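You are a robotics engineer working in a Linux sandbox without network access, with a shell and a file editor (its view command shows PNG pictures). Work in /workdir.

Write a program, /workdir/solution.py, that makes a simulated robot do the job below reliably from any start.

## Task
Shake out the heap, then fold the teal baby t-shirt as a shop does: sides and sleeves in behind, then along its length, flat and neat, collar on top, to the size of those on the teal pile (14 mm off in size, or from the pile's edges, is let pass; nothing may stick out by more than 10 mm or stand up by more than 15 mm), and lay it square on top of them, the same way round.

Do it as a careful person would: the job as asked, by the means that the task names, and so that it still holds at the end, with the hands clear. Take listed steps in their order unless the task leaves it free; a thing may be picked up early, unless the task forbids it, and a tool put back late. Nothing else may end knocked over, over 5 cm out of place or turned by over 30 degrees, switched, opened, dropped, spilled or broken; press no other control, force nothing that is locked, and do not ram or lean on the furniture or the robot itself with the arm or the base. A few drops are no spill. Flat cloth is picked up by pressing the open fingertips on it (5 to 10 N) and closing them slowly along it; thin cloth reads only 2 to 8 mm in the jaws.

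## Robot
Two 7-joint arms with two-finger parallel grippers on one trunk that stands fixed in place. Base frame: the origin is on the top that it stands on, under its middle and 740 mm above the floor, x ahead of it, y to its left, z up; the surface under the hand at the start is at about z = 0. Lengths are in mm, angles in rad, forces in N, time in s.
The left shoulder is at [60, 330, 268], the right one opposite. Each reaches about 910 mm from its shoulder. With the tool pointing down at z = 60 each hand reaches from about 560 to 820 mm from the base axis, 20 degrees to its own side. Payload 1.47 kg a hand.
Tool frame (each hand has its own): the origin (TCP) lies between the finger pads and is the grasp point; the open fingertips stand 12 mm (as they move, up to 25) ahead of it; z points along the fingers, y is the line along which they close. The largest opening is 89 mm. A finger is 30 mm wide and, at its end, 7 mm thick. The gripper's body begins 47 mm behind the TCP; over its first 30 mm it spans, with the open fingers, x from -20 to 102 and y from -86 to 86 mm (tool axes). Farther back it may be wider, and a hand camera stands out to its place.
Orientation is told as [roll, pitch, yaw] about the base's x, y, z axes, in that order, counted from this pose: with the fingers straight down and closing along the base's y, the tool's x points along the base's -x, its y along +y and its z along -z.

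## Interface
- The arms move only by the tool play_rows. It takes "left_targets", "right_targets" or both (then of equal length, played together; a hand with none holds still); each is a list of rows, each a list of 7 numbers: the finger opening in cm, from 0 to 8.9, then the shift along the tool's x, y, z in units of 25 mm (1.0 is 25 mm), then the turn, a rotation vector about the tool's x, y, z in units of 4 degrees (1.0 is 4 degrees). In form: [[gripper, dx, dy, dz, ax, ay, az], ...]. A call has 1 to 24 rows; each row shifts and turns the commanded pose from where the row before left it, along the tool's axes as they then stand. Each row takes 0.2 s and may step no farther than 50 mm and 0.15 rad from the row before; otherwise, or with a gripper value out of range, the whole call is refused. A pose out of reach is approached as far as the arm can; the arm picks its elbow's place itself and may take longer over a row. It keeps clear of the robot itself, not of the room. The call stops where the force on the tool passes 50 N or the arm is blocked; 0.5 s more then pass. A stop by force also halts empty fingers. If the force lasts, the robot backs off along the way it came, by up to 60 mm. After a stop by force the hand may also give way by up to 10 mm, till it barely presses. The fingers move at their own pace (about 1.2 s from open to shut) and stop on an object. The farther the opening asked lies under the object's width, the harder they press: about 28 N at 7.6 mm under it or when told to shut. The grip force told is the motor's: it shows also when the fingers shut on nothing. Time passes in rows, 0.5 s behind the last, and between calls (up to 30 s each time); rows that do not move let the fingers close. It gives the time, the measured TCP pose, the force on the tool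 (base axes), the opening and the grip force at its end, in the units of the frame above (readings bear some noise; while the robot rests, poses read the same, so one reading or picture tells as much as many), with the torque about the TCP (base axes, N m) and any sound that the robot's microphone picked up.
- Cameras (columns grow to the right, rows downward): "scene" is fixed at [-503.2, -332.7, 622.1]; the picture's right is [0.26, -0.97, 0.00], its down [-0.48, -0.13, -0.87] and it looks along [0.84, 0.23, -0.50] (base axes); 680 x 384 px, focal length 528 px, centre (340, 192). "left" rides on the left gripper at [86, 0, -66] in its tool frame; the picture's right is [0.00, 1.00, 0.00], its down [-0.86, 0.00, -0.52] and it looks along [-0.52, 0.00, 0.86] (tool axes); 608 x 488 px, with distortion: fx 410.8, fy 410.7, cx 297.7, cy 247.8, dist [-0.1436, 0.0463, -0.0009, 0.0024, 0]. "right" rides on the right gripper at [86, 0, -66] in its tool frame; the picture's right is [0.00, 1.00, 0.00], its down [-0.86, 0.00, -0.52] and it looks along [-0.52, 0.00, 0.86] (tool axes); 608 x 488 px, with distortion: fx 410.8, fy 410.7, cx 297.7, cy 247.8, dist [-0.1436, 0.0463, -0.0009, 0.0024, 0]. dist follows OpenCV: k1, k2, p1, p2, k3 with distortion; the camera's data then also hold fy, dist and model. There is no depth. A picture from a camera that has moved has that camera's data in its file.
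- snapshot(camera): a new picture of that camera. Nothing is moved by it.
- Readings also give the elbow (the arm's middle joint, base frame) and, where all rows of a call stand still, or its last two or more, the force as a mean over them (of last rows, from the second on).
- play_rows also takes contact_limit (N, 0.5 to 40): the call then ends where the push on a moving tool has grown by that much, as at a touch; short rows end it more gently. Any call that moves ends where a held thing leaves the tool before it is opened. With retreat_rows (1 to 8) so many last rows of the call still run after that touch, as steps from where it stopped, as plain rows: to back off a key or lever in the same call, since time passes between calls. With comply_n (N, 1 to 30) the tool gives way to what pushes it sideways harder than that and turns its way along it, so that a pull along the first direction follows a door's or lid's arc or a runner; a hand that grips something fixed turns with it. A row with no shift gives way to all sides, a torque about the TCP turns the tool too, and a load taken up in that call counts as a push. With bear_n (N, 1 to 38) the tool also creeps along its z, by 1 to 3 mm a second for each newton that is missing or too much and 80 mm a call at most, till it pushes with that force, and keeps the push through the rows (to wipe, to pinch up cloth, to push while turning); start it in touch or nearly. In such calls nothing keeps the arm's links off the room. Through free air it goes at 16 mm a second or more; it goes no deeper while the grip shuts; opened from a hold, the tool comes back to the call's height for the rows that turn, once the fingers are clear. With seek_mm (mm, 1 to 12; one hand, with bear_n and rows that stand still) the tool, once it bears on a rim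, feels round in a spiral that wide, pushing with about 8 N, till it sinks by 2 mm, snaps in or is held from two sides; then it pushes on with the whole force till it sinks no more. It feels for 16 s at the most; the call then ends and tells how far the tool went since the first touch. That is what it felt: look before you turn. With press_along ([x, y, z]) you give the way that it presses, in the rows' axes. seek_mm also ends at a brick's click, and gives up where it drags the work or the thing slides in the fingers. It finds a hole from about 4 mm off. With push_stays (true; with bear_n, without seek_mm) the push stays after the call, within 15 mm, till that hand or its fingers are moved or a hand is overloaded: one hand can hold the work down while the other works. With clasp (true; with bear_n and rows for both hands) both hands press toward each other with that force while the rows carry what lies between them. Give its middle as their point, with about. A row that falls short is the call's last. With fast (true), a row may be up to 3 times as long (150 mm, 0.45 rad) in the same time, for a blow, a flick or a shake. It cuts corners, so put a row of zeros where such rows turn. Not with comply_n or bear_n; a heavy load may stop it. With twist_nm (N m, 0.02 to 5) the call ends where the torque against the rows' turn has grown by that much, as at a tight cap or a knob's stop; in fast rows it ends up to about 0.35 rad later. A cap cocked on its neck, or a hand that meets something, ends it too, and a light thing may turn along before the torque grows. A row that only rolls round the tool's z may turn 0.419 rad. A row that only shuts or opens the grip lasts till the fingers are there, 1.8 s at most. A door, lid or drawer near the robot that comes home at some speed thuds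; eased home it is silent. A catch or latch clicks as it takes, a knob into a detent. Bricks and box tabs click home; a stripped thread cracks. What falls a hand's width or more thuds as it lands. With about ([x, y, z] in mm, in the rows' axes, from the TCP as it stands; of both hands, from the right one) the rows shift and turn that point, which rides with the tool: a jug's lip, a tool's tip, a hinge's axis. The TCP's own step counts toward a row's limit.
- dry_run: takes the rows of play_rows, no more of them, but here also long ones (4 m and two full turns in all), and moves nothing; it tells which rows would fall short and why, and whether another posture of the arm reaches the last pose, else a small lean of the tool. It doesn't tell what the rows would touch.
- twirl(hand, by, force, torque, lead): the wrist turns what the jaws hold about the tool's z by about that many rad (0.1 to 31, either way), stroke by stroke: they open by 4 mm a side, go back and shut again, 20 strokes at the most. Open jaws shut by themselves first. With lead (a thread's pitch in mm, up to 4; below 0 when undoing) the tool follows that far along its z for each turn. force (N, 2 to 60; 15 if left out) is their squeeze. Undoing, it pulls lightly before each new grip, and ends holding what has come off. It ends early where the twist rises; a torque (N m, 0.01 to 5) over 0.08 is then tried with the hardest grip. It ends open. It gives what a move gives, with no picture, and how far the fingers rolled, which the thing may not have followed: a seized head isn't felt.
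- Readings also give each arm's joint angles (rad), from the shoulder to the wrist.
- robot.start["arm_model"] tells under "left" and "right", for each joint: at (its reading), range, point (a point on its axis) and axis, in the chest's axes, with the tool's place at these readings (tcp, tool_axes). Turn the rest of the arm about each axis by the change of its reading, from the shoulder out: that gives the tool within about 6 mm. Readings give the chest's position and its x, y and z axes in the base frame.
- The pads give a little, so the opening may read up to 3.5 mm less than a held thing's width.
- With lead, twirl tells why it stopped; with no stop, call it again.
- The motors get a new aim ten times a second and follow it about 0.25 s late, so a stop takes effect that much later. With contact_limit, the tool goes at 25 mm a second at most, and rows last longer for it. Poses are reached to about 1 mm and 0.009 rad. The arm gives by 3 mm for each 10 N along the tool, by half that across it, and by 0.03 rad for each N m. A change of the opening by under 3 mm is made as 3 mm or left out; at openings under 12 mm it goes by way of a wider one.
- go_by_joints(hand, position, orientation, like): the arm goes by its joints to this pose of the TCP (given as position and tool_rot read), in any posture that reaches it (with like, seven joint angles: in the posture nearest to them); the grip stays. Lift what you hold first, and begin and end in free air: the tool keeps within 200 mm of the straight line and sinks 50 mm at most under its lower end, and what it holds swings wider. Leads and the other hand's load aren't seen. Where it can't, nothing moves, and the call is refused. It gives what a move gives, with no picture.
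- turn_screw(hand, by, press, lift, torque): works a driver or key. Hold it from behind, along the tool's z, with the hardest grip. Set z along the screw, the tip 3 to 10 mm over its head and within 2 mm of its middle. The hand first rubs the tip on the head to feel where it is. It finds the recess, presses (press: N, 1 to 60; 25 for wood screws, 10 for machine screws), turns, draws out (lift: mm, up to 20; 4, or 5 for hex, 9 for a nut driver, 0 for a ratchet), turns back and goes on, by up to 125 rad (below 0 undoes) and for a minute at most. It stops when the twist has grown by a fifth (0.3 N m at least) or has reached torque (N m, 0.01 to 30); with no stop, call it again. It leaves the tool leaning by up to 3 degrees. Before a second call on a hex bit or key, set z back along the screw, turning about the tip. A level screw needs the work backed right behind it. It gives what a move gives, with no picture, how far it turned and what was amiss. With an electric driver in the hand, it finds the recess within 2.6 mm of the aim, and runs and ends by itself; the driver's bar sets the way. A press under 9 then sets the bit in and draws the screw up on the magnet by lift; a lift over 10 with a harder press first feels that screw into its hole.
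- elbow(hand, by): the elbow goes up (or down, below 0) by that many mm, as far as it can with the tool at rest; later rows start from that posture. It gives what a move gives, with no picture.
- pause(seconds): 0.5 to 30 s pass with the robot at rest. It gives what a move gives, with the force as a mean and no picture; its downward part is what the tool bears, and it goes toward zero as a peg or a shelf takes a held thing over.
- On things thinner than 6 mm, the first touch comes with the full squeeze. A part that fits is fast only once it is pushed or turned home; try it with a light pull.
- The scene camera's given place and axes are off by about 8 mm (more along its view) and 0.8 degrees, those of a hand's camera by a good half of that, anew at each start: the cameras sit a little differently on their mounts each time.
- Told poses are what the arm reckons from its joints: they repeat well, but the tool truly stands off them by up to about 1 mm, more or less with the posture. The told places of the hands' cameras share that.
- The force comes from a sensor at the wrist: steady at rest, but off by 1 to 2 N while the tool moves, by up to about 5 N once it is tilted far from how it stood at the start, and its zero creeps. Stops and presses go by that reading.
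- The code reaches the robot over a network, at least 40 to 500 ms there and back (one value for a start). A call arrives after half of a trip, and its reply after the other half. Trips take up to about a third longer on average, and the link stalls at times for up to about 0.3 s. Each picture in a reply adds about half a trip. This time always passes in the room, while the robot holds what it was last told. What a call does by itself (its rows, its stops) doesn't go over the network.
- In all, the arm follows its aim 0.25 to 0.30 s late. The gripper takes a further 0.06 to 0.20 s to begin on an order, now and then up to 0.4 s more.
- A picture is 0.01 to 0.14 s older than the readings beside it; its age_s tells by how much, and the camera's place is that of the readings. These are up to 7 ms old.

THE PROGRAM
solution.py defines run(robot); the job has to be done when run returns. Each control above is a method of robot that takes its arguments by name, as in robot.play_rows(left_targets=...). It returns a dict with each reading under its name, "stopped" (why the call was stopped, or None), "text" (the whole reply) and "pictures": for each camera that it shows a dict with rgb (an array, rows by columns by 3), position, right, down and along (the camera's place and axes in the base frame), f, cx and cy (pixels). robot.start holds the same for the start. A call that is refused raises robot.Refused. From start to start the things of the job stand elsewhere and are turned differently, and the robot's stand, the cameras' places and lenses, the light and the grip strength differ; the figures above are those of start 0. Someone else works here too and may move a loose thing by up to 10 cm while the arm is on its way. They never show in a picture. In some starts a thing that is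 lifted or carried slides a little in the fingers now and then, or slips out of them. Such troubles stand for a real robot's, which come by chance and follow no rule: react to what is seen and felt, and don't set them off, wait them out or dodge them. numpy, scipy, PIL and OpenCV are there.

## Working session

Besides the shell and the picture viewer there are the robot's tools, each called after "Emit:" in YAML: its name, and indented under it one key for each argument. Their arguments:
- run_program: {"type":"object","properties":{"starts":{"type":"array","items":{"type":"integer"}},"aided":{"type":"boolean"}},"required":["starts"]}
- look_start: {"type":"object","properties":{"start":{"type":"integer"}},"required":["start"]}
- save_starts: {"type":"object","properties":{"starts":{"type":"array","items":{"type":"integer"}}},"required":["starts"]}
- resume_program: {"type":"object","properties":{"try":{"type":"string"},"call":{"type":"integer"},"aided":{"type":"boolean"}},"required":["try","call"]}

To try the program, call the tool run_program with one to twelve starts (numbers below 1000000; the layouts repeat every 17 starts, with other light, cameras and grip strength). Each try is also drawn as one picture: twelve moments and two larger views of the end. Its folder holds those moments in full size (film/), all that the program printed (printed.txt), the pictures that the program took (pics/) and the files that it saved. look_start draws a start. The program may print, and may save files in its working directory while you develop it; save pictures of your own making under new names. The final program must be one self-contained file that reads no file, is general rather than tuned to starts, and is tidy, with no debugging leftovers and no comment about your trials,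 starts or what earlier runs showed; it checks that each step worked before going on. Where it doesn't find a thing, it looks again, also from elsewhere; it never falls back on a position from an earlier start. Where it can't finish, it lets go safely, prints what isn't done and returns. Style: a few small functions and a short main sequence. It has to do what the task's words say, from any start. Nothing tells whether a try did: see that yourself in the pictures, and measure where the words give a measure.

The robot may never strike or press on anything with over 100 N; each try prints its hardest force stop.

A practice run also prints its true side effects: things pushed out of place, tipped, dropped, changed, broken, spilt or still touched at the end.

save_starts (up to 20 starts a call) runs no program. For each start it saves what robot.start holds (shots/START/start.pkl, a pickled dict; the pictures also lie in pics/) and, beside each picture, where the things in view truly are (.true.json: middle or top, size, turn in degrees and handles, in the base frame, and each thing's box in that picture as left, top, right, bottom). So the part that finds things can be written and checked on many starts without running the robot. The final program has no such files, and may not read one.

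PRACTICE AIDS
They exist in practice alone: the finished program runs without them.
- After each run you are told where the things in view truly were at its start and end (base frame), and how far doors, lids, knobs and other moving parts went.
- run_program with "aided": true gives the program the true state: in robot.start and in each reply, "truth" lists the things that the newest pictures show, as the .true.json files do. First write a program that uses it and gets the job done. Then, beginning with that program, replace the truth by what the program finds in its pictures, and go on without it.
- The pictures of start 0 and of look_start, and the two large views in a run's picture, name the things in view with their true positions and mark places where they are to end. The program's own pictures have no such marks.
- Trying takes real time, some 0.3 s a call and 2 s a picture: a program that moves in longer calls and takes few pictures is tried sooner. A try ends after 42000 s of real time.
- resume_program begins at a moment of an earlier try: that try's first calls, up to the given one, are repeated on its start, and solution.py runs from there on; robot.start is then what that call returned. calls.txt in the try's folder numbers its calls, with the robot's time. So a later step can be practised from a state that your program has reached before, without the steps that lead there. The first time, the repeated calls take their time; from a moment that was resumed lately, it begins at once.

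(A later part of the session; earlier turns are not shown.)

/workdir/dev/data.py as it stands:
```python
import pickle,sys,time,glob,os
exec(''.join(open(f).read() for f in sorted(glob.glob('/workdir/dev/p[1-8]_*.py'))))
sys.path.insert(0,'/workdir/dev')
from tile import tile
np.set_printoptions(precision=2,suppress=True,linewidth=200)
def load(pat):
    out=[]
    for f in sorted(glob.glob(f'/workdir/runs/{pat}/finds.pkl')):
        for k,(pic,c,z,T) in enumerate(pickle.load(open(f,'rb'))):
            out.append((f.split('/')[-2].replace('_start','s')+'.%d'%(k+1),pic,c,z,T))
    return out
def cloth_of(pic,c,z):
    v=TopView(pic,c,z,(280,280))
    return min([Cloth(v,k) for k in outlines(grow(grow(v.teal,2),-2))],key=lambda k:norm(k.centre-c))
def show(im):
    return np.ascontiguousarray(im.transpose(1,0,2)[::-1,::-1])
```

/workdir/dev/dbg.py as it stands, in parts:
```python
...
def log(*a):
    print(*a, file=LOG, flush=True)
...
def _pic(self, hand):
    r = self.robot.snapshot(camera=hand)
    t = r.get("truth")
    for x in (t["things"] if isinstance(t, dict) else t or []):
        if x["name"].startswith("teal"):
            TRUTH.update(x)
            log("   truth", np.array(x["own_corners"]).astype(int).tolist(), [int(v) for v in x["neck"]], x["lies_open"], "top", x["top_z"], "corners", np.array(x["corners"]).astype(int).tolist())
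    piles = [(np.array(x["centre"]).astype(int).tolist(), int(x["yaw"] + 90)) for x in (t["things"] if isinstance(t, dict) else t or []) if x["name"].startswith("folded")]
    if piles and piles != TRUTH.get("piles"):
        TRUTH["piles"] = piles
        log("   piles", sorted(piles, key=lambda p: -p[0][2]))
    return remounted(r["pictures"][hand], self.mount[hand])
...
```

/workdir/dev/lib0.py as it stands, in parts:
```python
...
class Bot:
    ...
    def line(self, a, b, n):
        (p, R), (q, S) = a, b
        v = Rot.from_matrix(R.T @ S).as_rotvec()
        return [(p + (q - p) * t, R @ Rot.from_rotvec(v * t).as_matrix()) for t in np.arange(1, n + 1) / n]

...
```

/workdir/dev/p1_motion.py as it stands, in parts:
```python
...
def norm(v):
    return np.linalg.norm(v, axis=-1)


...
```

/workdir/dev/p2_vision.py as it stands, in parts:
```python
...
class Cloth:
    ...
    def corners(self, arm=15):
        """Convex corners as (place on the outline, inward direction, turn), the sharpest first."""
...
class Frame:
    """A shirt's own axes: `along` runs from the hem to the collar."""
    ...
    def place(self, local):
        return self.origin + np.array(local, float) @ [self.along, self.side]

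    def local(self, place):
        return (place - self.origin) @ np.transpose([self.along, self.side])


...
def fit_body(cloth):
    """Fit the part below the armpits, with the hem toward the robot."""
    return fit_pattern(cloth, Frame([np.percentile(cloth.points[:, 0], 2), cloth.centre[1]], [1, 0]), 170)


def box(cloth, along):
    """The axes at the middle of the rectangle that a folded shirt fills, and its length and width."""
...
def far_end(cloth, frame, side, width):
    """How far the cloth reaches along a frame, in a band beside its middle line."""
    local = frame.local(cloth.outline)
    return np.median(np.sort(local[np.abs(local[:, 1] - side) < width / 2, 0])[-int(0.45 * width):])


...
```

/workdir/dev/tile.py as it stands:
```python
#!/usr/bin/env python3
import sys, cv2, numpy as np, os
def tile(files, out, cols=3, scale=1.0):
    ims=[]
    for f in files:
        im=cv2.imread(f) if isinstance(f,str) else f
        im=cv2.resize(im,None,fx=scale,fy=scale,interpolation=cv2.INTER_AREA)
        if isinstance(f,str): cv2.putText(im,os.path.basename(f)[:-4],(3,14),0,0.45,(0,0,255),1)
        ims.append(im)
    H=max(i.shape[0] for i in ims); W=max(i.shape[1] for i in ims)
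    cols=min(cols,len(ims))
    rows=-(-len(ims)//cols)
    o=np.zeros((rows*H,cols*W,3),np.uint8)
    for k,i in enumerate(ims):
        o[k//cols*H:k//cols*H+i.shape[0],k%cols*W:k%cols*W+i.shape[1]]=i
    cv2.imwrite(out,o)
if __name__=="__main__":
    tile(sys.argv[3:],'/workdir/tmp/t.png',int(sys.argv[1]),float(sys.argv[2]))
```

View /workdir/tmp/t.png

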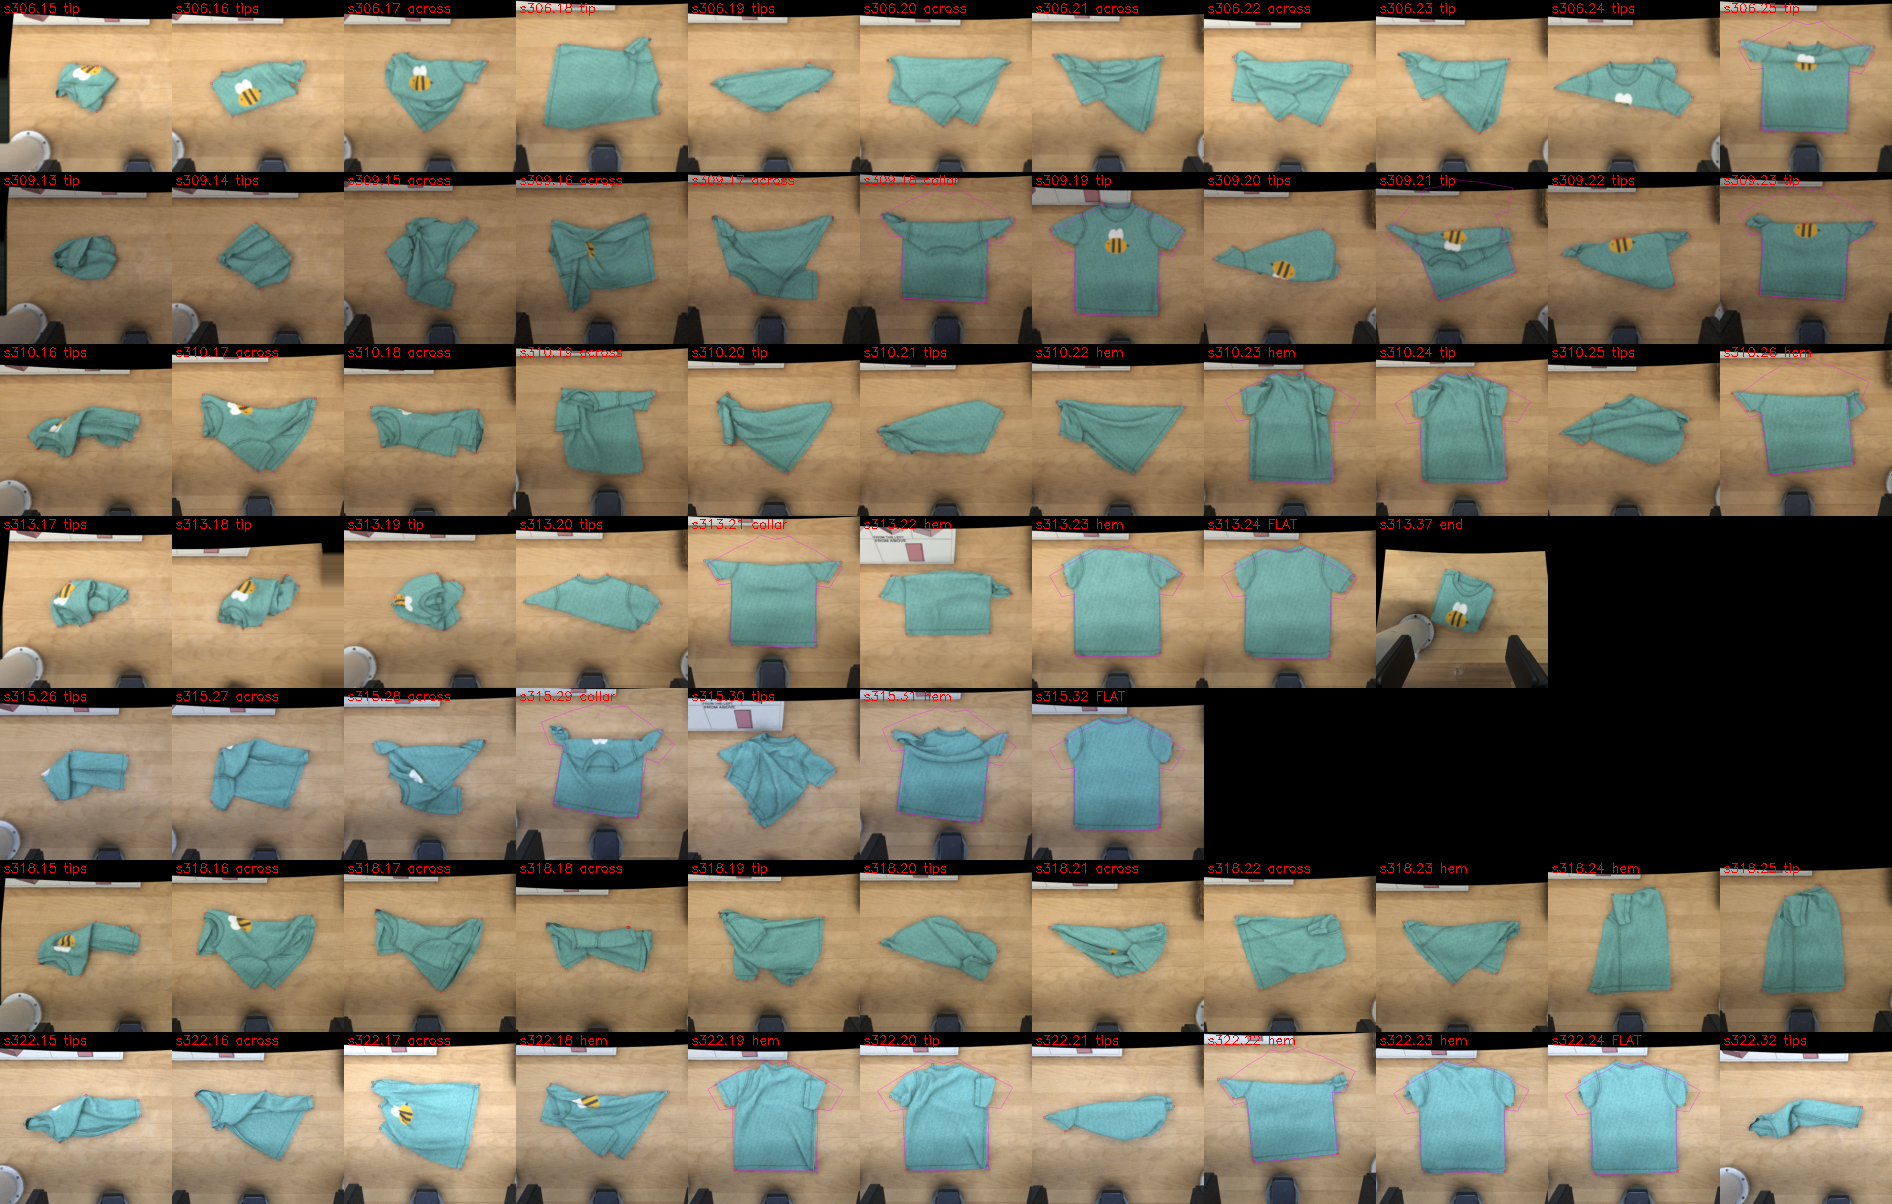

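```bash
cd /workdir; for s in 306 322 309 317; do echo "== $s"; awk '/^strip/{n++} n>=2 && !/ROUND SETBACK/{print substr($0,1,210)} /ROUND SETBACK|^packet/{if(n>=2) exit}' runs/036_start$s/log.txt | grep -v swing; done; python3 dev/t_half.py 036
```

```text
== 306
strip [340. 154.] [62. 41.] [[-79, 74], [-80, 77], [-79, 79], [-79, 78], [-77, 77], [-76, 76], [-78, 76], [-78, 76]]
  assign least -1 {'left': [383.0, 61.0, 0.0, 262.0], 'right': [365.0, -66.0, 0.0, 82.0]}
  mv t=240.6 real=1352 l cmd[383, 61, 106, 262, 0, 0, 34] got[383, 62, 130] yaw-98 w34.0 F[0, 0, -1] r cmd[365, -66, 106, 82, 0, 0, 34] got[365, -66, 130] yaw82 w34.0 F[0, 0, 0] 
  mv t=244.9 real=1400 l cmd[366, 63, 0, 262, 0, 0, 0] got[368, 62, 28] yaw-98 w4.1 F[2, 0, 6] r cmd[348, -63, 0, 82, 0, 0, 0] got[351, -63, 28] yaw82 w3.7 F[0, -1, 8] 
  mv t=247.3 real=1443 l cmd[251, 79, 103, 262, 0, 0, 0] got[251, 80, 128] yaw-98 w2.7 F[0, 0, 0] r cmd[233, -47, 103, 82, 0, 0, 0] got[233, -48, 127] yaw82 w3.1 F[0, 0, 0] 
   truth [[96, 3, 13], [104, 60, 14], [248, 16, 5], [247, 36, 37]] [235, 18, 111] 0.35 top 121.0 corners [[84, -42, 10], [272, -64, 20], [313, 79, 18], [108, 106, 2]]
hem at [37. -7.] [97. 29.]
  mv t=248.9 real=1467 l cmd[155, 86, 20, 262, 0, 0, 0] got[155, 86, 44] yaw-98 w2.7 F[0, 0, 0] r cmd[137, -41, 20, 82, 0, 0, 0] got[137, -42, 44] yaw82 w3.1 F[0, 0, 1] 
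  mv t=251.5 real=1489 l cmd[129, 89, 130, 262, 0, 0, 24] got[129, 89, 155] yaw-98 w23.5 F[0, 0, 0] r cmd[118, -38, 130, 82, 0, 0, 24] got[117, -39, 156] yaw82 w24.5 F[0, 0, 0] 
  mv t=253.4 real=1491 l cmd[129, 89, 415, 262, 0, 0, 24] got[129, 89, 440] yaw-98 w23.5 F[0, 0, 0] r cmd[118, -38, 245, 82, 0, 0, 24] got[118, -39, 270] yaw82 w24.5 F[0, 0, 0] 
  mv t=264.2 real=1500 l cmd[260, 460, 328, 180, 0, 0, 89] got[260, 460, 340] yaw-180 w75.5 F[0, 0, 0] r cmd[189, -573, 227, 180, -20, 0, 89] got[185, -573, 238] yaw-180 w77.2 F[0, -1, 1] 
   truth [[87, 4, 14], [99, 64, 14], [235, 13, 5], [199, 39, 9]] [130, 27, 7] 0.3 top 56.0 corners [[73, -40, 8], [235, -72, 19], [269, 72, 24], [105, 109, 2]]
find 10 [ 243. -573.] 26566 whole up hem None misfit 53.2
  mv t=266.7 real=1503 l cmd[260, 460, 328, 180, 0, 0, 89] got[260, 460, 341] yaw-180 w88.7 F[0, 0, 0] r cmd[189, -573, 245, 180, -20, 0, 89] got[185, -573, 257] yaw-180 w88.7 F[0, -1, 0] 
  mv t=272.4 real=1508 l cmd[143, 44, 227, 150, -17, 10, 89] got[139, 47, 238] yaw150 w88.7 F[0, 0, 0] r cmd[260, -460, 328, 180, 0, 0, 89] got[260, -460, 340] yaw180 w88.7 F[0, 0, 0] 
   truth [[87, 4, 14], [99, 64, 14], [235, 13, 5], [199, 39, 9]] [130, 27, 7] 0.3 top 56.0 corners [[73, -40, 8], [235, -72, 19], [269, 72, 24], [105, 109, 2]]
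find 11 [175.  20.] 27162 whole up hem None misfit 50.9
packet [176.  20.] 172 [180. 161.]
== 322
strip [345. 151.] [63. -5.] [[-71, 76], [-74, 76], [-77, 77], [-76, 76], [-76, 76], [-74, 75], [-76, 76], [-75, 76]]
  assign least 2 {'left': [380.0, 55.0, 0.0, 269.0], 'right': [378.0, -73.0, 0.0, 89.0]}
  mv t=235.3 real=1347 l cmd[380, 55, 106, 269, 0, 0, 34] got[380, 54, 131] yaw-91 w34.1 F[0, 0, 0] r cmd[378, -73, 106, 89, 0, 0, 34] got[378, -73, 130] yaw89 w34.1 F[0, 0, 0] 
  mv t=239.3 real=1396 l cmd[363, 55, 0, 269, 0, 0, 0] got[365, 54, 29] yaw-91 w4.0 F[2, 0, 7] r cmd[361, -73, 0, 89, 0, 0, 0] got[364, -71, 29] yaw89 w2.8 F[2, -1, 10] 
  mv t=241.8 real=1456 r cmd[361, -73, -1, 89, 0, 0, 0] got[364, -72, 29] yaw89 w2.5 F[2, 1, 8] 
  mv t=244.2 real=1495 r cmd[361, -73, -2, 89, 0, 0, 0] got[366, -71, 29] yaw89 w3.7 F[3, 0, 10] 
  mv t=246.7 real=1530 l cmd[246, 56, 103, 269, 0, 0, 0] got[246, 56, 127] yaw-91 w3.7 F[0, 0, 0] r cmd[244, -72, 103, 89, 0, 0, 0] got[244, -72, 127] yaw89 w2.8 F[0, 0, 0] 
   truth [[114, -31, 26], [106, 23, 12], [224, -46, 55], [243, 20, 56]] [262, 4, 101] 0.31 top 122.0 corners [[102, 72, 12], [102, -72, 6], [299, -75, 25], [283, 74, 2]]
hem at [41.  1.] [104.  -5.]
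  mv t=248.2 real=1561 l cmd[154, 58, 20, 269, 0, 0, 0] got[153, 59, 44] yaw-91 w3.7 F[1, 0, 1] r cmd[152, -69, 20, 89, 0, 0, 0] got[152, -69, 44] yaw89 w2.8 F[0, 0, 0] 
  mv t=250.6 real=1589 l cmd[128, 59, 130, 269, 0, 0, 24] got[128, 60, 154] yaw-91 w23.6 F[0, 0, 0] r cmd[126, -69, 130, 89, 0, 0, 24] got[126, -70, 154] yaw89 w23.6 F[0, 0, 0] 
  mv t=252.4 real=1591 l cmd[128, 59, 415, 269, 0, 0, 24] got[128, 60, 440] yaw-91 w23.6 F[0, 0, 0] r cmd[126, -69, 245, 89, 0, 0, 24] got[127, -70, 270] yaw89 w23.6 F[0, 0, 0] 
  mv t=263.3 real=1599 l cmd[260, 460, 328, 180, 0, 0, 89] got[259, 460, 340] yaw180 w73.2 F[-1, 0, 0] r cmd[178, -582, 227, 180, -20, 0, 89] got[174, -582, 239] yaw-180 w66.0 F[0, 0, 0] 
   truth [[111, -31, 25], [106, 26, 14], [192, -47, 9], [199, 20, 15]] [137, 0, 24] 0.29 top 39.0 corners [[104, 75, 11], [99, -73, 4], [271, -83, 25], [270, 71, 19]]
find 10 [ 232. -582.] 26368 whole up hem None misfit 51.0
  mv t=265.7 real=1602 l cmd[260, 460, 328, 180, 0, 0, 89] got[260, 460, 340] yaw180 w88.7 F[0, 0, 0] r cmd[178, -582, 245, 180, -20, 0, 89] got[174, -582, 257] yaw-180 w88.7 F[0, -1, 0] 
  mv t=271.4 real=1606 l cmd[144, 21, 227, 150, -17, 10, 89] got[140, 23, 238] yaw150 w88.7 F[0, 0, 0] r cmd[260, -460, 328, 180, 0, 0, 89] got[260, -460, 340] yaw180 w88.7 F[0, 0, 0] 
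   truth [[111, -31, 25], [106, 26, 14], [192, -47, 9], [199, 20, 15]] [137, 0, 24] 0.29 top 39.0 corners [[104, 75, 11], [99, -73, 4], [271, -83, 25], [270, 71, 19]]
find 11 [189.  -6.] 26831 whole up hem None misfit 52.7
packet [191.  -6.] 177 [182. 159.]
== 309
strip [346. 151.] [ 64. -19.] [[-70, 75], [-71, 77], [-74, 77], [-75, 76], [-76, 75], [-76, 76], [-77, 76], [-78, 75]]
  assign least 2 {'left': [379.0, 50.0, 0.0, 271.0], 'right': [381.0, -78.0, 0.0, 91.0]}
  mv t=281.9 real=1503 l cmd[379, 50, 106, 271, 0, 0, 34] got[378, 50, 131] yaw-89 w34.3 F[0, 0, 0] r cmd[381, -78, 106, 91, 0, 0, 34] got[380, -77, 130] yaw91 w34.0 F[0, 0, 0] 
  mv t=285.7 real=1546 l cmd[362, 50, 0, 271, 0, 0, 0] got[364, 48, 29] yaw-89 w3.2 F[1, 1, 7] r cmd[364, -78, 0, 91, 0, 0, 0] got[367, -77, 29] yaw91 w0.3 F[0, 0, 8] 
  mv t=288.1 real=1587 r cmd[364, -78, -1, 91, 0, 0, 0] got[368, -76, 29] yaw91 w1.6 F[2, 0, 10] 
  mv t=290.5 real=1643 r cmd[364, -78, -2, 91, 0, 0, 0] got[367, -77, 29] yaw91 w0.0 F[-1, -1, 13] 
== 317
strip [346. 148.] [60. 18.] [[-73, 68], [-74, 71], [-73, 73], [-73, 74], [-74, 74], [-73, 73], [-74, 74], [-74, 75]]
  assign least 2 {'left': [379.0, 66.0, 0.0, 267.0], 'right': [372.0, -62.0, 0.0, 87.0]}
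  mv t=276.1 real=1498 l cmd[379, 66, 106, 267, 0, 0, 34] got[378, 66, 131] yaw-93 w33.6 F[0, 0, 0] r cmd[372, -62, 106, 87, 0, 0, 34] got[372, -62, 130] yaw87 w34.4 F[0, 0, 0] 
  mv t=279.9 real=1545 l cmd[362, 66, 0, 267, 0, 0, 0] got[365, 64, 29] yaw-93 w5.2 F[2, -1, 7] r cmd[355, -61, 0, 87, 0, 0, 0] got[358, -60, 30] yaw87 w3.6 F[1, 0, 10] 
  mv t=282.1 real=1576 l cmd[245, 72, 103, 267, 0, 0, 0] got[244, 72, 126] yaw-93 w4.0 F[0, -1, 0] r cmd[238, -55, 103, 87, 0, 0, 0] got[238, -56, 127] yaw87 w2.9 F[0, 1, 0] 
   truth [[113, 3, 13], [120, 43, 12], [214, 52, 33], [217, -12, 39]] [256, 5, 103] 0.3 top 120.0 corners [[103, -52, 8], [283, -67, 4], [295, 76, 22], [112, 89, 3]]
hem at [45.  0.] [105.  16.]
  mv t=283.8 real=1602 l cmd[157, 77, 20, 267, 0, 0, 0] got[156, 77, 44] yaw-93 w4.0 F[0, -1, 1] r cmd[150, -51, 20, 87, 0, 0, 0] got[150, -50, 44] yaw87 w2.9 F[0, 1, 0] 
  mv t=286.2 real=1648 l cmd[131, 79, 130, 267, 0, 0, 24] got[130, 78, 156] yaw-93 w24.0 F[0, -1, 0] r cmd[124, -49, 130, 87, 0, 0, 24] got[124, -50, 155] yaw87 w24.0 F[0, 0, 0] 
  mv t=288.0 real=1658 l cmd[131, 79, 415, 267, 0, 0, 24] got[131, 79, 440] yaw-93 w24.0 F[0, 0, 0] r cmd[124, -49, 245, 87, 0, 0, 24] got[124, -50, 270] yaw87 w24.0 F[0, 0, 0] 
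  mv t=298.9 real=1667 l cmd[260, 460, 328, 180, 0, 0, 89] got[260, 460, 340] yaw180 w77.2 F[0, -1, 0] r cmd[171, -594, 227, 180, -20, 0, 89] got[166, -594, 238] yaw-180 w79.2 F[0, 0, -1] 
   truth [[113, 2, 11], [119, 44, 11], [199, 51, 16], [194, -10, 15]] [126, 9, 16] 0.26 top 40.0 corners [[103, -54, 6], [266, -64, 14], [268, 79, 5], [113, 89, 2]]
find 11 [ 224. -594.] 26228 whole up hem None misfit 54.0
  mv t=301.4 real=1670 l cmd[260, 460, 328, 180, 0, 0, 89] got[260, 460, 340] yaw180 w88.8 F[0, -1, 0] r cmd[171, -594, 245, 180, -20, 0, 89] got[167, -594, 257] yaw-180 w88.8 F[0, 0, -1] 
  mv t=307.1 real=1675 l cmd[144, 38, 227, 150, -17, 10, 89] got[141, 40, 238] yaw150 w88.8 F[0, 0, 0] r cmd[260, -460, 328, 180, 0, 0, 89] got[260, -460, 340] yaw180 w88.8 F[0, 0, 0] 
   truth [[113, 2, 11], [119, 44, 11], [199, 51, 16], [194, -10, 15]] [126, 9, 16] 0.26 top 40.0 corners [[103, -54, 6], [266, -64, 14], [268, 79, 5], [113, 89, 2]]
find 12 [187.  11.] 24560 whole up hem None misfit 54.9
packet [185.  12.] 179 [169. 149.]
```

View /workdir/tmp/t.png

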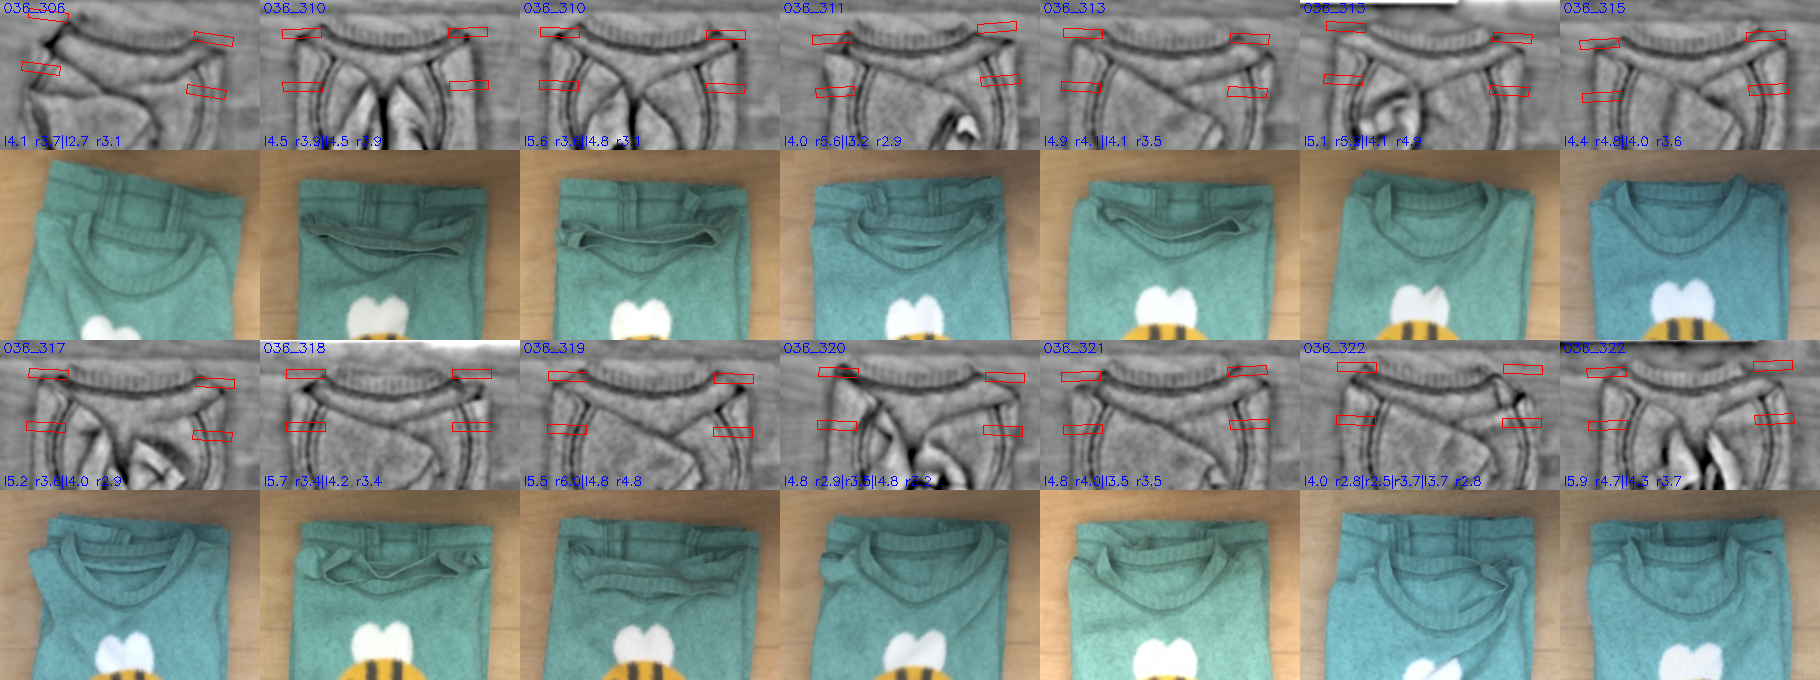

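```bash
cd /workdir/dev; cat > t_seq.py <<'EOF'
import sys,glob,re,numpy as np
for run in sys.argv[1:]:
  for d in sorted(glob.glob(f'/workdir/runs/{run}_start*'),key=lambda d:int(d.split('start')[1])):
    L=open(d+'/log.txt').read().split('\n'); out=[]; T=None; way=None; plan=None
    for i,l in enumerate(L):
        if l.startswith('   truth'):
            m=re.match(r'   truth (\[\[.*?\]\]) (\[.*?\])',l); T=np.array(eval(m[1])+[eval(m[2])],float)
        if l.startswith(('FLAT','UNDO')): out.append(l[:4]+('\n     ' if l[0]=='F' else ''))
        if l.startswith('WAY'):
            rng=range(i,-1,-1) if run>='036' else range(i,len(L))
            j=next((j for j in rng if L[j].startswith('  assign') and '{' in L[j] or L[j].startswith('find')),None)
            if j is None or L[j].startswith('find'): out.append(l[4:]+'(-)'); continue
            plan=eval(L[j].split(' ',5)[5]); s=[]
            for h,p in sorted(plan.items()):
                dist=np.linalg.norm(T[:,:2]-p[:2],axis=1); k=dist.argmin()
                s.append(('HHSSN'[k] if dist[k]<40 else 'hhssn'[k] if dist[k]<85 else '?'))
            out.append(l[4:].replace('one ','').replace('two ','')+('('+''.join(s)+')' if 'collar' not in l else ''))
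    print(d.split('/')[-1],' '.join(out))
EOF
python3 t_seq.py 034 035 036
```

```text
034_start0 tip(S) tips(SS) collar FLAT
     
034_start1 tip(S) tips(SS) collar hem(HH) FLAT
     
034_start3 tip(S) tips(SS) collar FLAT
     
034_start4 tip(S) tips(SS) collar FLAT
     
034_start5 tip(S) tips(SS) collar hem(HH) FLAT
     
034_start6 tip(S) tips(SS) collar tip(S) tips(SH) tip(H) tips(HS) tip(S) tips(Sh) tip(h) tips(hS) tip(S)
034_start7 tip(S) tips(SS) collar tip(H) tips(Hn) tip(s) tips(sH) tip(H) tips(Hn) tip(n) tips(nH) tip(H)
034_start8 tip(S) tips(SS) collar FLAT
     
034_start9 tip(S) tips(SS) collar FLAT
     
034_start10 tip(S) tips(SS) collar hem(HH) FLAT
     
034_start12 tip(S) tips(SS) collar hem(HH) FLAT
     
034_start16 tip(S) tips(SS) collar FLAT
     
035_start17 tip(S) tips(SS) collar FLAT
      tip(H) tips(-) tip(H) tips(Hs) across(Hs) hem(-) hem(-) hem(-) hem(-) hem(-) hem(-) hem(-) hem(-) hem(-) hem(-) hem(-) hem(-) hem(-) hem(-) hem(-) hem(-) hem(-) hem(-) hem(-)
035_start35 tip(S) tips(SS) collar tips(SS) hem(HH) FLAT
      tip(H) hem(HH)
035_start54 tip(S) tips(SS) collar hem(HH) FLAT
      tip(H) hem(HH)
035_start72 tip(S) tips(SS) collar hem(HH) FLAT
      tip(H) tips(HN) across(HS) tip(H)
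035_start90 
035_start108 tip(S) tips(SS) collar FLAT
      tip(H) tips(HS) across(SS)
035_start126 tip(S) tips(SS) collar hem(HH) FLAT
      tip(H) tips(HS)
035_start144 tip(S) tips(SS) collar FLAT
     
035_start162 
035_start180 tip(S) tips(SS) collar FLAT
      tip(H) tips(HN) across(HS) tip(S) tips(-)
035_start199 tip(S) tips(SS) collar FLAT
      tip(s) tip(H) tips(HN) across(HS) tip(H)
035_start220 tip(S) tips(SS) collar FLAT
      tip(s) tips(-) tip(H) tips(HN) across(Hs) tip(S) tips(sS) hem(HH) FLAT
     
036_start306 tip(S) tips(SS) collar FLAT
      UNDO tip(H) tips(HS) across(HS) tip(N) tips(NH) across(NH) across(NH) across(NH) tip(S) tips(SS) tip(S) tips(SH) across(SS) collar FLAT
     
036_start309 tip(S) tips(SS) collar collar FLAT
      UNDO tip(?) tips(?H) across(NH) across(SH) across(SS) collar tip(S) tips(SS) tip(S) tips(SS) tip(S) tips(SH) across(SS) collar hem(HH) FLAT
     
036_start310 tip(S) tips(SS) collar hem(HH) FLAT
      UNDO tips(sH) across(n?) across(nS) across(nH) tip(N) tips(sH) hem(HH) hem(HH) tip(S) tips(SS) hem(HH) FLAT
     
036_start311 tip(S) tips(SS) collar FLAT
     
036_start313 tip(S) tips(SS) collar FLAT
      UNDO tips(SH) tip(s) tip(S) tips(SS) collar hem(HH) hem(HH) FLAT
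     
036_start315 tip(S) tips(SS) collar hem(HH) FLAT
      UNDO tips(SH) across(SH) across(SS) collar tips(SS) hem(HH) FLAT
     
036_start317 tip(S) tips(SS) collar hem(HH) FLAT
     
036_start318 tip(S) tips(SS) collar FLAT
      UNDO tips(sH) across(nh) across(nH) across(ns) tip(h) tips(hN) across(hS) across(hn) hem(h?) hem(h?) tip(?) tips(hs) across(hS) across(SS) collar hem(HH) UNDO
036_start319 tip(S) tips(SS) collar hem(HH) FLAT
     
036_start320 tip(S) tips(SS) collar hem(HH) FLAT
     
036_start321 tip(S) tips(SS) collar FLAT
     
036_start322 tip(S) tips(SS) collar FLAT
      UNDO tips(nh) across(nH) across(NH) hem(HH) hem(HH) tip(S) tips(SS) hem(HH) hem(HH) FLAT
      UNDO tips(nH) across(SH) across(NH) across(nS)
```

```bash
cd /workdir/dev; cat > t_land.py <<'EOF'
exec(open('/workdir/dev/data.py').read())
import re
rows=[]
for d in [d for run in sys.argv[1:] for d in sorted(glob.glob(f'/workdir/runs/{run}_start*'),key=lambda d:int(d.split('start')[1]))]:
    if not os.path.exists(d+'/finds.pkl'): continue
    F=pickle.load(open(d+'/finds.pkl','rb')); L=open(d+'/log.txt').read().split('\n'); k=-1; way=''
    for i,l in enumerate(L):
        if l.startswith('WAY'): way=l[4:]
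        if l.startswith('find'):
            c=np.array(l.split('[')[1].split(']')[0].split(),float)
            k=next(j for j in range(k+1,len(F)) if norm(F[j][1]-c)<1)
        if l.startswith('  assign') and '{' in l: plan=eval(l.split(' ',5)[5]); i0=i
        if l.startswith('hem at'):
            pic,c,z,T=F[k]
            cloth=cloth_of(pic,c,z); middle,size=box(cloth,[1,0]); fr=Frame(middle.place([-size[0]/2,0]),middle.along)
            held=np.mean([fr.local(np.array(p[:2]))[0]-17 for p in plan.values()])
            bite=[far_end(cloth,fr,s,24)-held for s in (64,-64)]
            neck0=fr.local(np.array(T['neck'][:2]))[0]
            hem=float(re.search(r'hem at \[?\s*(-?[\d.]+)',l)[1])
            land=fr.local(np.mean([eval(x)[:2] for x in re.findall(r'cmd(\[[^\]]*\])',L[i+1])],axis=0))[0]
            w=[float(x) for x in re.findall(r' w([\d.]+)',L[i+1])]
            tl=next(m for m in L[i:] if m.startswith('   truth')); m=re.match(r'   truth (\[\[.*?\]\]) (\[.*?\])',tl); neck1=eval(m[2]); own1=np.array(eval(m[1]))
            m=re.match(r'   truth (\[\[.*?\]\]) (\[.*?\])',L[i-1]); own0=np.array(eval(m[1])); neckm=eval(m[2])
            st=next((m for m in L[i:] if m.startswith(('staged','ROUND'))),'')
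            if not st.startswith('staged'): continue
            bee=float(st.split()[-1]); ln=float(re.search(r'\[\s*(-?[\d.]+)',st)[1])
            hm=(fr.local(own1[:2,:2])-fr.local(own0[:2,:2])).mean(0)[0]
            print('%-13s %-6s len %d held %.0f neck-held %.0f bite %4.0f %4.0f hem %2.0f land-hem %2.0f w %s hemmove %3.0f neck1-land %3.0f z%2d | bee %d adj %d len %d'%(d.split('/')[-1],way,size[0],held,neck0-held,*bite,hem,land-hem,w,hm,fr.local(np.array(neck1[:2]))[0]-land,neck1[2],bee,bee-(land-hem-49),ln))
            rows.append([size[0]-held,neck0-held,np.mean(bite),min(bite),hem,sum(w),min(w),hm,bee-(land-hem-49)])
R=np.array(rows); print(np.round(np.corrcoef(R.T)[-1],2), R[:,-1].mean(), R[:,-1].std())
np.save('/workdir/tmp/land.npy',R)
EOF
python3 t_land.py 034 035 036
```

```text
034_start1    hem    len 346 held 300 neck-held 37 bite   32   43 hem 46 land-hem 56 w [4.0, 3.5] hemmove  -0 neck1-land -34 z14 | bee 152 adj 144 len 1
034_start3    collar len 343 held 297 neck-held 36 bite   33   33 hem 41 land-hem 56 w [4.5, 2.0] hemmove  -2 neck1-land   1 z22 | bee 145 adj 138 len -7
034_start5    hem    len 347 held 301 neck-held 36 bite   37   35 hem 41 land-hem 56 w [4.3, 3.2] hemmove   0 neck1-land -35 z 8 | bee 148 adj 141 len -2
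034_start8    collar len 344 held 299 neck-held 36 bite   40   31 hem 47 land-hem 56 w [4.0, 3.2] hemmove  -2 neck1-land -23 z 6 | bee 154 adj 146 len -1
034_start9    collar len 344 held 299 neck-held 36 bite   37   31 hem 38 land-hem 56 w [4.0, 4.0] hemmove  -5 neck1-land -32 z 6 | bee 156 adj 149 len -1
034_start10   hem    len 340 held 294 neck-held 39 bite   37   39 hem 46 land-hem 56 w [4.2, 2.3] hemmove  -2 neck1-land -46 z 6 | bee 141 adj 133 len -6
034_start12   hem    len 347 held 301 neck-held 37 bite   37   33 hem 48 land-hem 55 w [4.3, 2.8] hemmove   0 neck1-land -33 z 8 | bee 153 adj 146 len -1
035_start17   collar len 341 held 296 neck-held 36 bite   34   32 hem 42 land-hem 49 w [4.1, 3.1] hemmove  -2 neck1-land   2 z28 | bee 137 adj 137 len -12
035_start35   hem    len 347 held 302 neck-held 37 bite   33   36 hem 46 land-hem 48 w [4.1, 3.1] hemmove  -2 neck1-land  -7 z29 | bee 150 adj 150 len -2
035_start54   hem    len 341 held 296 neck-held 42 bite   30   38 hem 38 land-hem 49 w [3.9, 2.9] hemmove  -1 neck1-land -47 z18 | bee 140 adj 140 len -11
035_start72   hem    len 347 held 301 neck-held 36 bite   34   44 hem 47 land-hem 49 w [4.1, 3.7] hemmove  -7 neck1-land -38 z16 | bee 148 adj 147 len -4Traceback (most recent call last):
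  File "/workdir/dev/t_land.py", line 23, in <module>
    m=re.match(r'   truth (\[\[.*?\]\]) (\[.*?\])',L[i-1]); own0=np.array(eval(m[1])); neckm=eval(m[2])
                                                                               ~^^^
TypeError: 'NoneType' object is not subscriptable
```

```bash
cd /workdir/dev; sed -i "s|L\[i-1\]); own0|next(m for m in L[i::-1] if m.startswith('   truth'))); own0|" t_land.py; python3 t_land.py 034 035 036 | tail -22
```

```text
035_start54   hem    len 341 held 296 neck-held 42 bite   30   38 hem 38 land-hem 49 w [3.9, 2.9] hemmove  -1 neck1-land -47 z18 | bee 140 adj 140 len -11
035_start72   hem    len 347 held 301 neck-held 36 bite   34   44 hem 47 land-hem 49 w [4.1, 3.7] hemmove  -7 neck1-land -38 z16 | bee 148 adj 147 len -4
035_start108  collar len 348 held 302 neck-held 34 bite   32   33 hem 46 land-hem 49 w [4.1, 3.6] hemmove  -5 neck1-land -37 z10 | bee 149 adj 148 len -4
035_start126  hem    len 346 held 301 neck-held 40 bite   35   35 hem 50 land-hem 49 w [4.0, 2.0] hemmove  -3 neck1-land  -8 z40 | bee 147 adj 147 len -1
035_start144  collar len 341 held 295 neck-held 39 bite   38   31 hem 46 land-hem 49 w [3.9, 2.7] hemmove  -0 neck1-land -32 z17 | bee 144 adj 143 len -4
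035_start180  collar len 345 held 300 neck-held 38 bite   33   28 hem 45 land-hem 49 w [4.5, 3.2] hemmove  -4 neck1-land -39 z10 | bee 141 adj 140 len -8
035_start199  collar len 343 held 297 neck-held 38 bite   36   30 hem 44 land-hem 49 w [4.4, 2.7] hemmove  -1 neck1-land -37 z16 | bee 137 adj 136 len -8
036_start306  collar len 339 held 298 neck-held 33 bite   25   32 hem 37 land-hem 49 w [2.7, 3.1] hemmove  -7 neck1-land -16 z 7 | bee 164 adj 164 len 12
036_start310  hem    len 349 held 300 neck-held 37 bite   39   38 hem 48 land-hem 49 w [4.5, 3.9] hemmove  -3 neck1-land   1 z38 | bee 142 adj 142 len -6
036_start310  hem    len 347 held 299 neck-held 38 bite   39   39 hem 46 land-hem 49 w [4.8, 3.1] hemmove  -3 neck1-land  -3 z34 | bee 145 adj 145 len -4
036_start311  collar len 347 held 299 neck-held 38 bite   37   29 hem 40 land-hem 48 w [3.2, 2.9] hemmove  -1 neck1-land -21 z16 | bee 145 adj 145 len -7
036_start313  collar len 346 held 299 neck-held 40 bite   34   37 hem 45 land-hem 49 w [4.1, 3.5] hemmove  -3 neck1-land  -5 z27 | bee 135 adj 135 len -13
036_start313  hem    len 341 held 299 neck-held 37 bite   34   34 hem 49 land-hem 49 w [4.1, 4.9] hemmove  -5 neck1-land -40 z11 | bee 138 adj 137 len -9
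036_start315  hem    len 348 held 299 neck-held 43 bite   37   43 hem 48 land-hem 49 w [4.0, 3.6] hemmove  -2 neck1-land -45 z14 | bee 136 adj 135 len -5
036_start317  hem    len 345 held 299 neck-held 41 bite   37   38 hem 45 land-hem 49 w [4.0, 2.9] hemmove  -0 neck1-land -27 z16 | bee 145 adj 145 len -1
036_start318  collar len 337 held 295 neck-held 38 bite   32   31 hem 44 land-hem 50 w [4.2, 3.4] hemmove  -2 neck1-land  -4 z34 | bee 136 adj 135 len -10
036_start319  hem    len 348 held 299 neck-held 41 bite   39   38 hem 48 land-hem 50 w [4.8, 4.8] hemmove  -1 neck1-land   6 z30 | bee 134 adj 133 len -14
036_start320  hem    len 347 held 299 neck-held 39 bite   46   33 hem 49 land-hem 50 w [4.8, 3.2] hemmove  -3 neck1-land -37 z15 | bee 146 adj 145 len 0
036_start321  collar len 347 held 299 neck-held 38 bite   32   39 hem 43 land-hem 49 w [3.5, 3.5] hemmove  -1 neck1-land -28 z19 | bee 151 adj 151 len -2
036_start322  collar len 344 held 299 neck-held 34 bite   40   26 hem 41 land-hem 49 w [3.7, 2.8] hemmove  -2 neck1-land -16 z24 | bee 161 adj 160 len 6
036_start322  hem    len 343 held 299 neck-held 34 bite   36   27 hem 44 land-hem 49 w [4.3, 4.0] hemmove  -6 neck1-land -31 z13 | bee 156 adj 155 len 3
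[-0.25 -0.62 -0.34 -0.56 -0.31 -0.34 -0.1  -0.42  1.  ] 144.22191875251383 7.465287273684001
```

```bash
cd /workdir/dev; cat > t_cuff.py <<'EOF'
exec(open('/workdir/dev/data.py').read())
S=[]
for pat in ('034_*','035_*','036_*'):
    for f in sorted(glob.glob(f'/workdir/runs/{pat}/finds.pkl')):
        for k,(pic,c,z,T) in enumerate(pickle.load(open(f,'rb'))):
            if z==2 and k>6 and c[1]>-250 and 'own_corners' in T:
                cl=cloth_of(pic,c,z)
                if fit_body(cl)[1]>=12:
                    pic=dict(pic); S.append((f.split('/')[-2].replace('_start','s')+'.%d'%(k+1),pic,c,z,T))
pickle.dump(S,open('/workdir/tmp/odd2.pkl','wb')); print(len(S))
EOF
python3 t_cuff.py; cat > t_cuff2.py <<'EOF'
exec(open('/workdir/dev/data.py').read())
S=pickle.load(open('/workdir/tmp/odd2.pkl','rb')); ims=[]; n=[0,0,0]
for name,pic,c,z,T in S:
    cl=cloth_of(pic,c,z); own=np.array(T['own_corners'])[:,:2]
    im=cl.view.rgb[...,::-1].copy()
    for p in cl.outline[cl.stitched]: cv2.circle(im,tuple((p-cl.view.origin).astype(int).tolist()),1,(0,255,255),-1)
    for p in own[2:]: cv2.circle(im,tuple((p-cl.view.origin).astype(int).tolist()),9,(255,0,0),2)
    best=[]
    for (a,_,ta),(b,_,tb) in permutations(cl.corners(),2):
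        st,edge=np.roll(cl.stitched,-a)[:(b-a)%len(cl.outline)],cl.outline[b]-cl.outline[a]
        if 50<norm(edge)<=2*len(st)<min(95,1.12*norm(edge)) and st.mean()>0.5 and ta+tb>130:
            best.append((st.mean(),a,b))
    if best:
        s,a,b=max(best); ends=cl.outline[[a,b]]
        ok=norm(ends[:,None]-own[2:]).min()<25; n[1 if ok else 2]+=1
        cv2.line(im,*[tuple((p-cl.view.origin).astype(int).tolist()) for p in ends],(0,255,0) if ok else (0,0,255),4)
    else: n[0]+=1
    im=show(im[50:-50,100:-100]); cv2.putText(im,name,(3,22),0,0.8,(0,0,255),2); ims.append(im)
print('none, right, wrong',n)
tile(ims,'/workdir/tmp/t.png',12,0.35)
EOF
python3 t_cuff2.py
```

```text
142
none, right, wrong [99, 36, 7]
```

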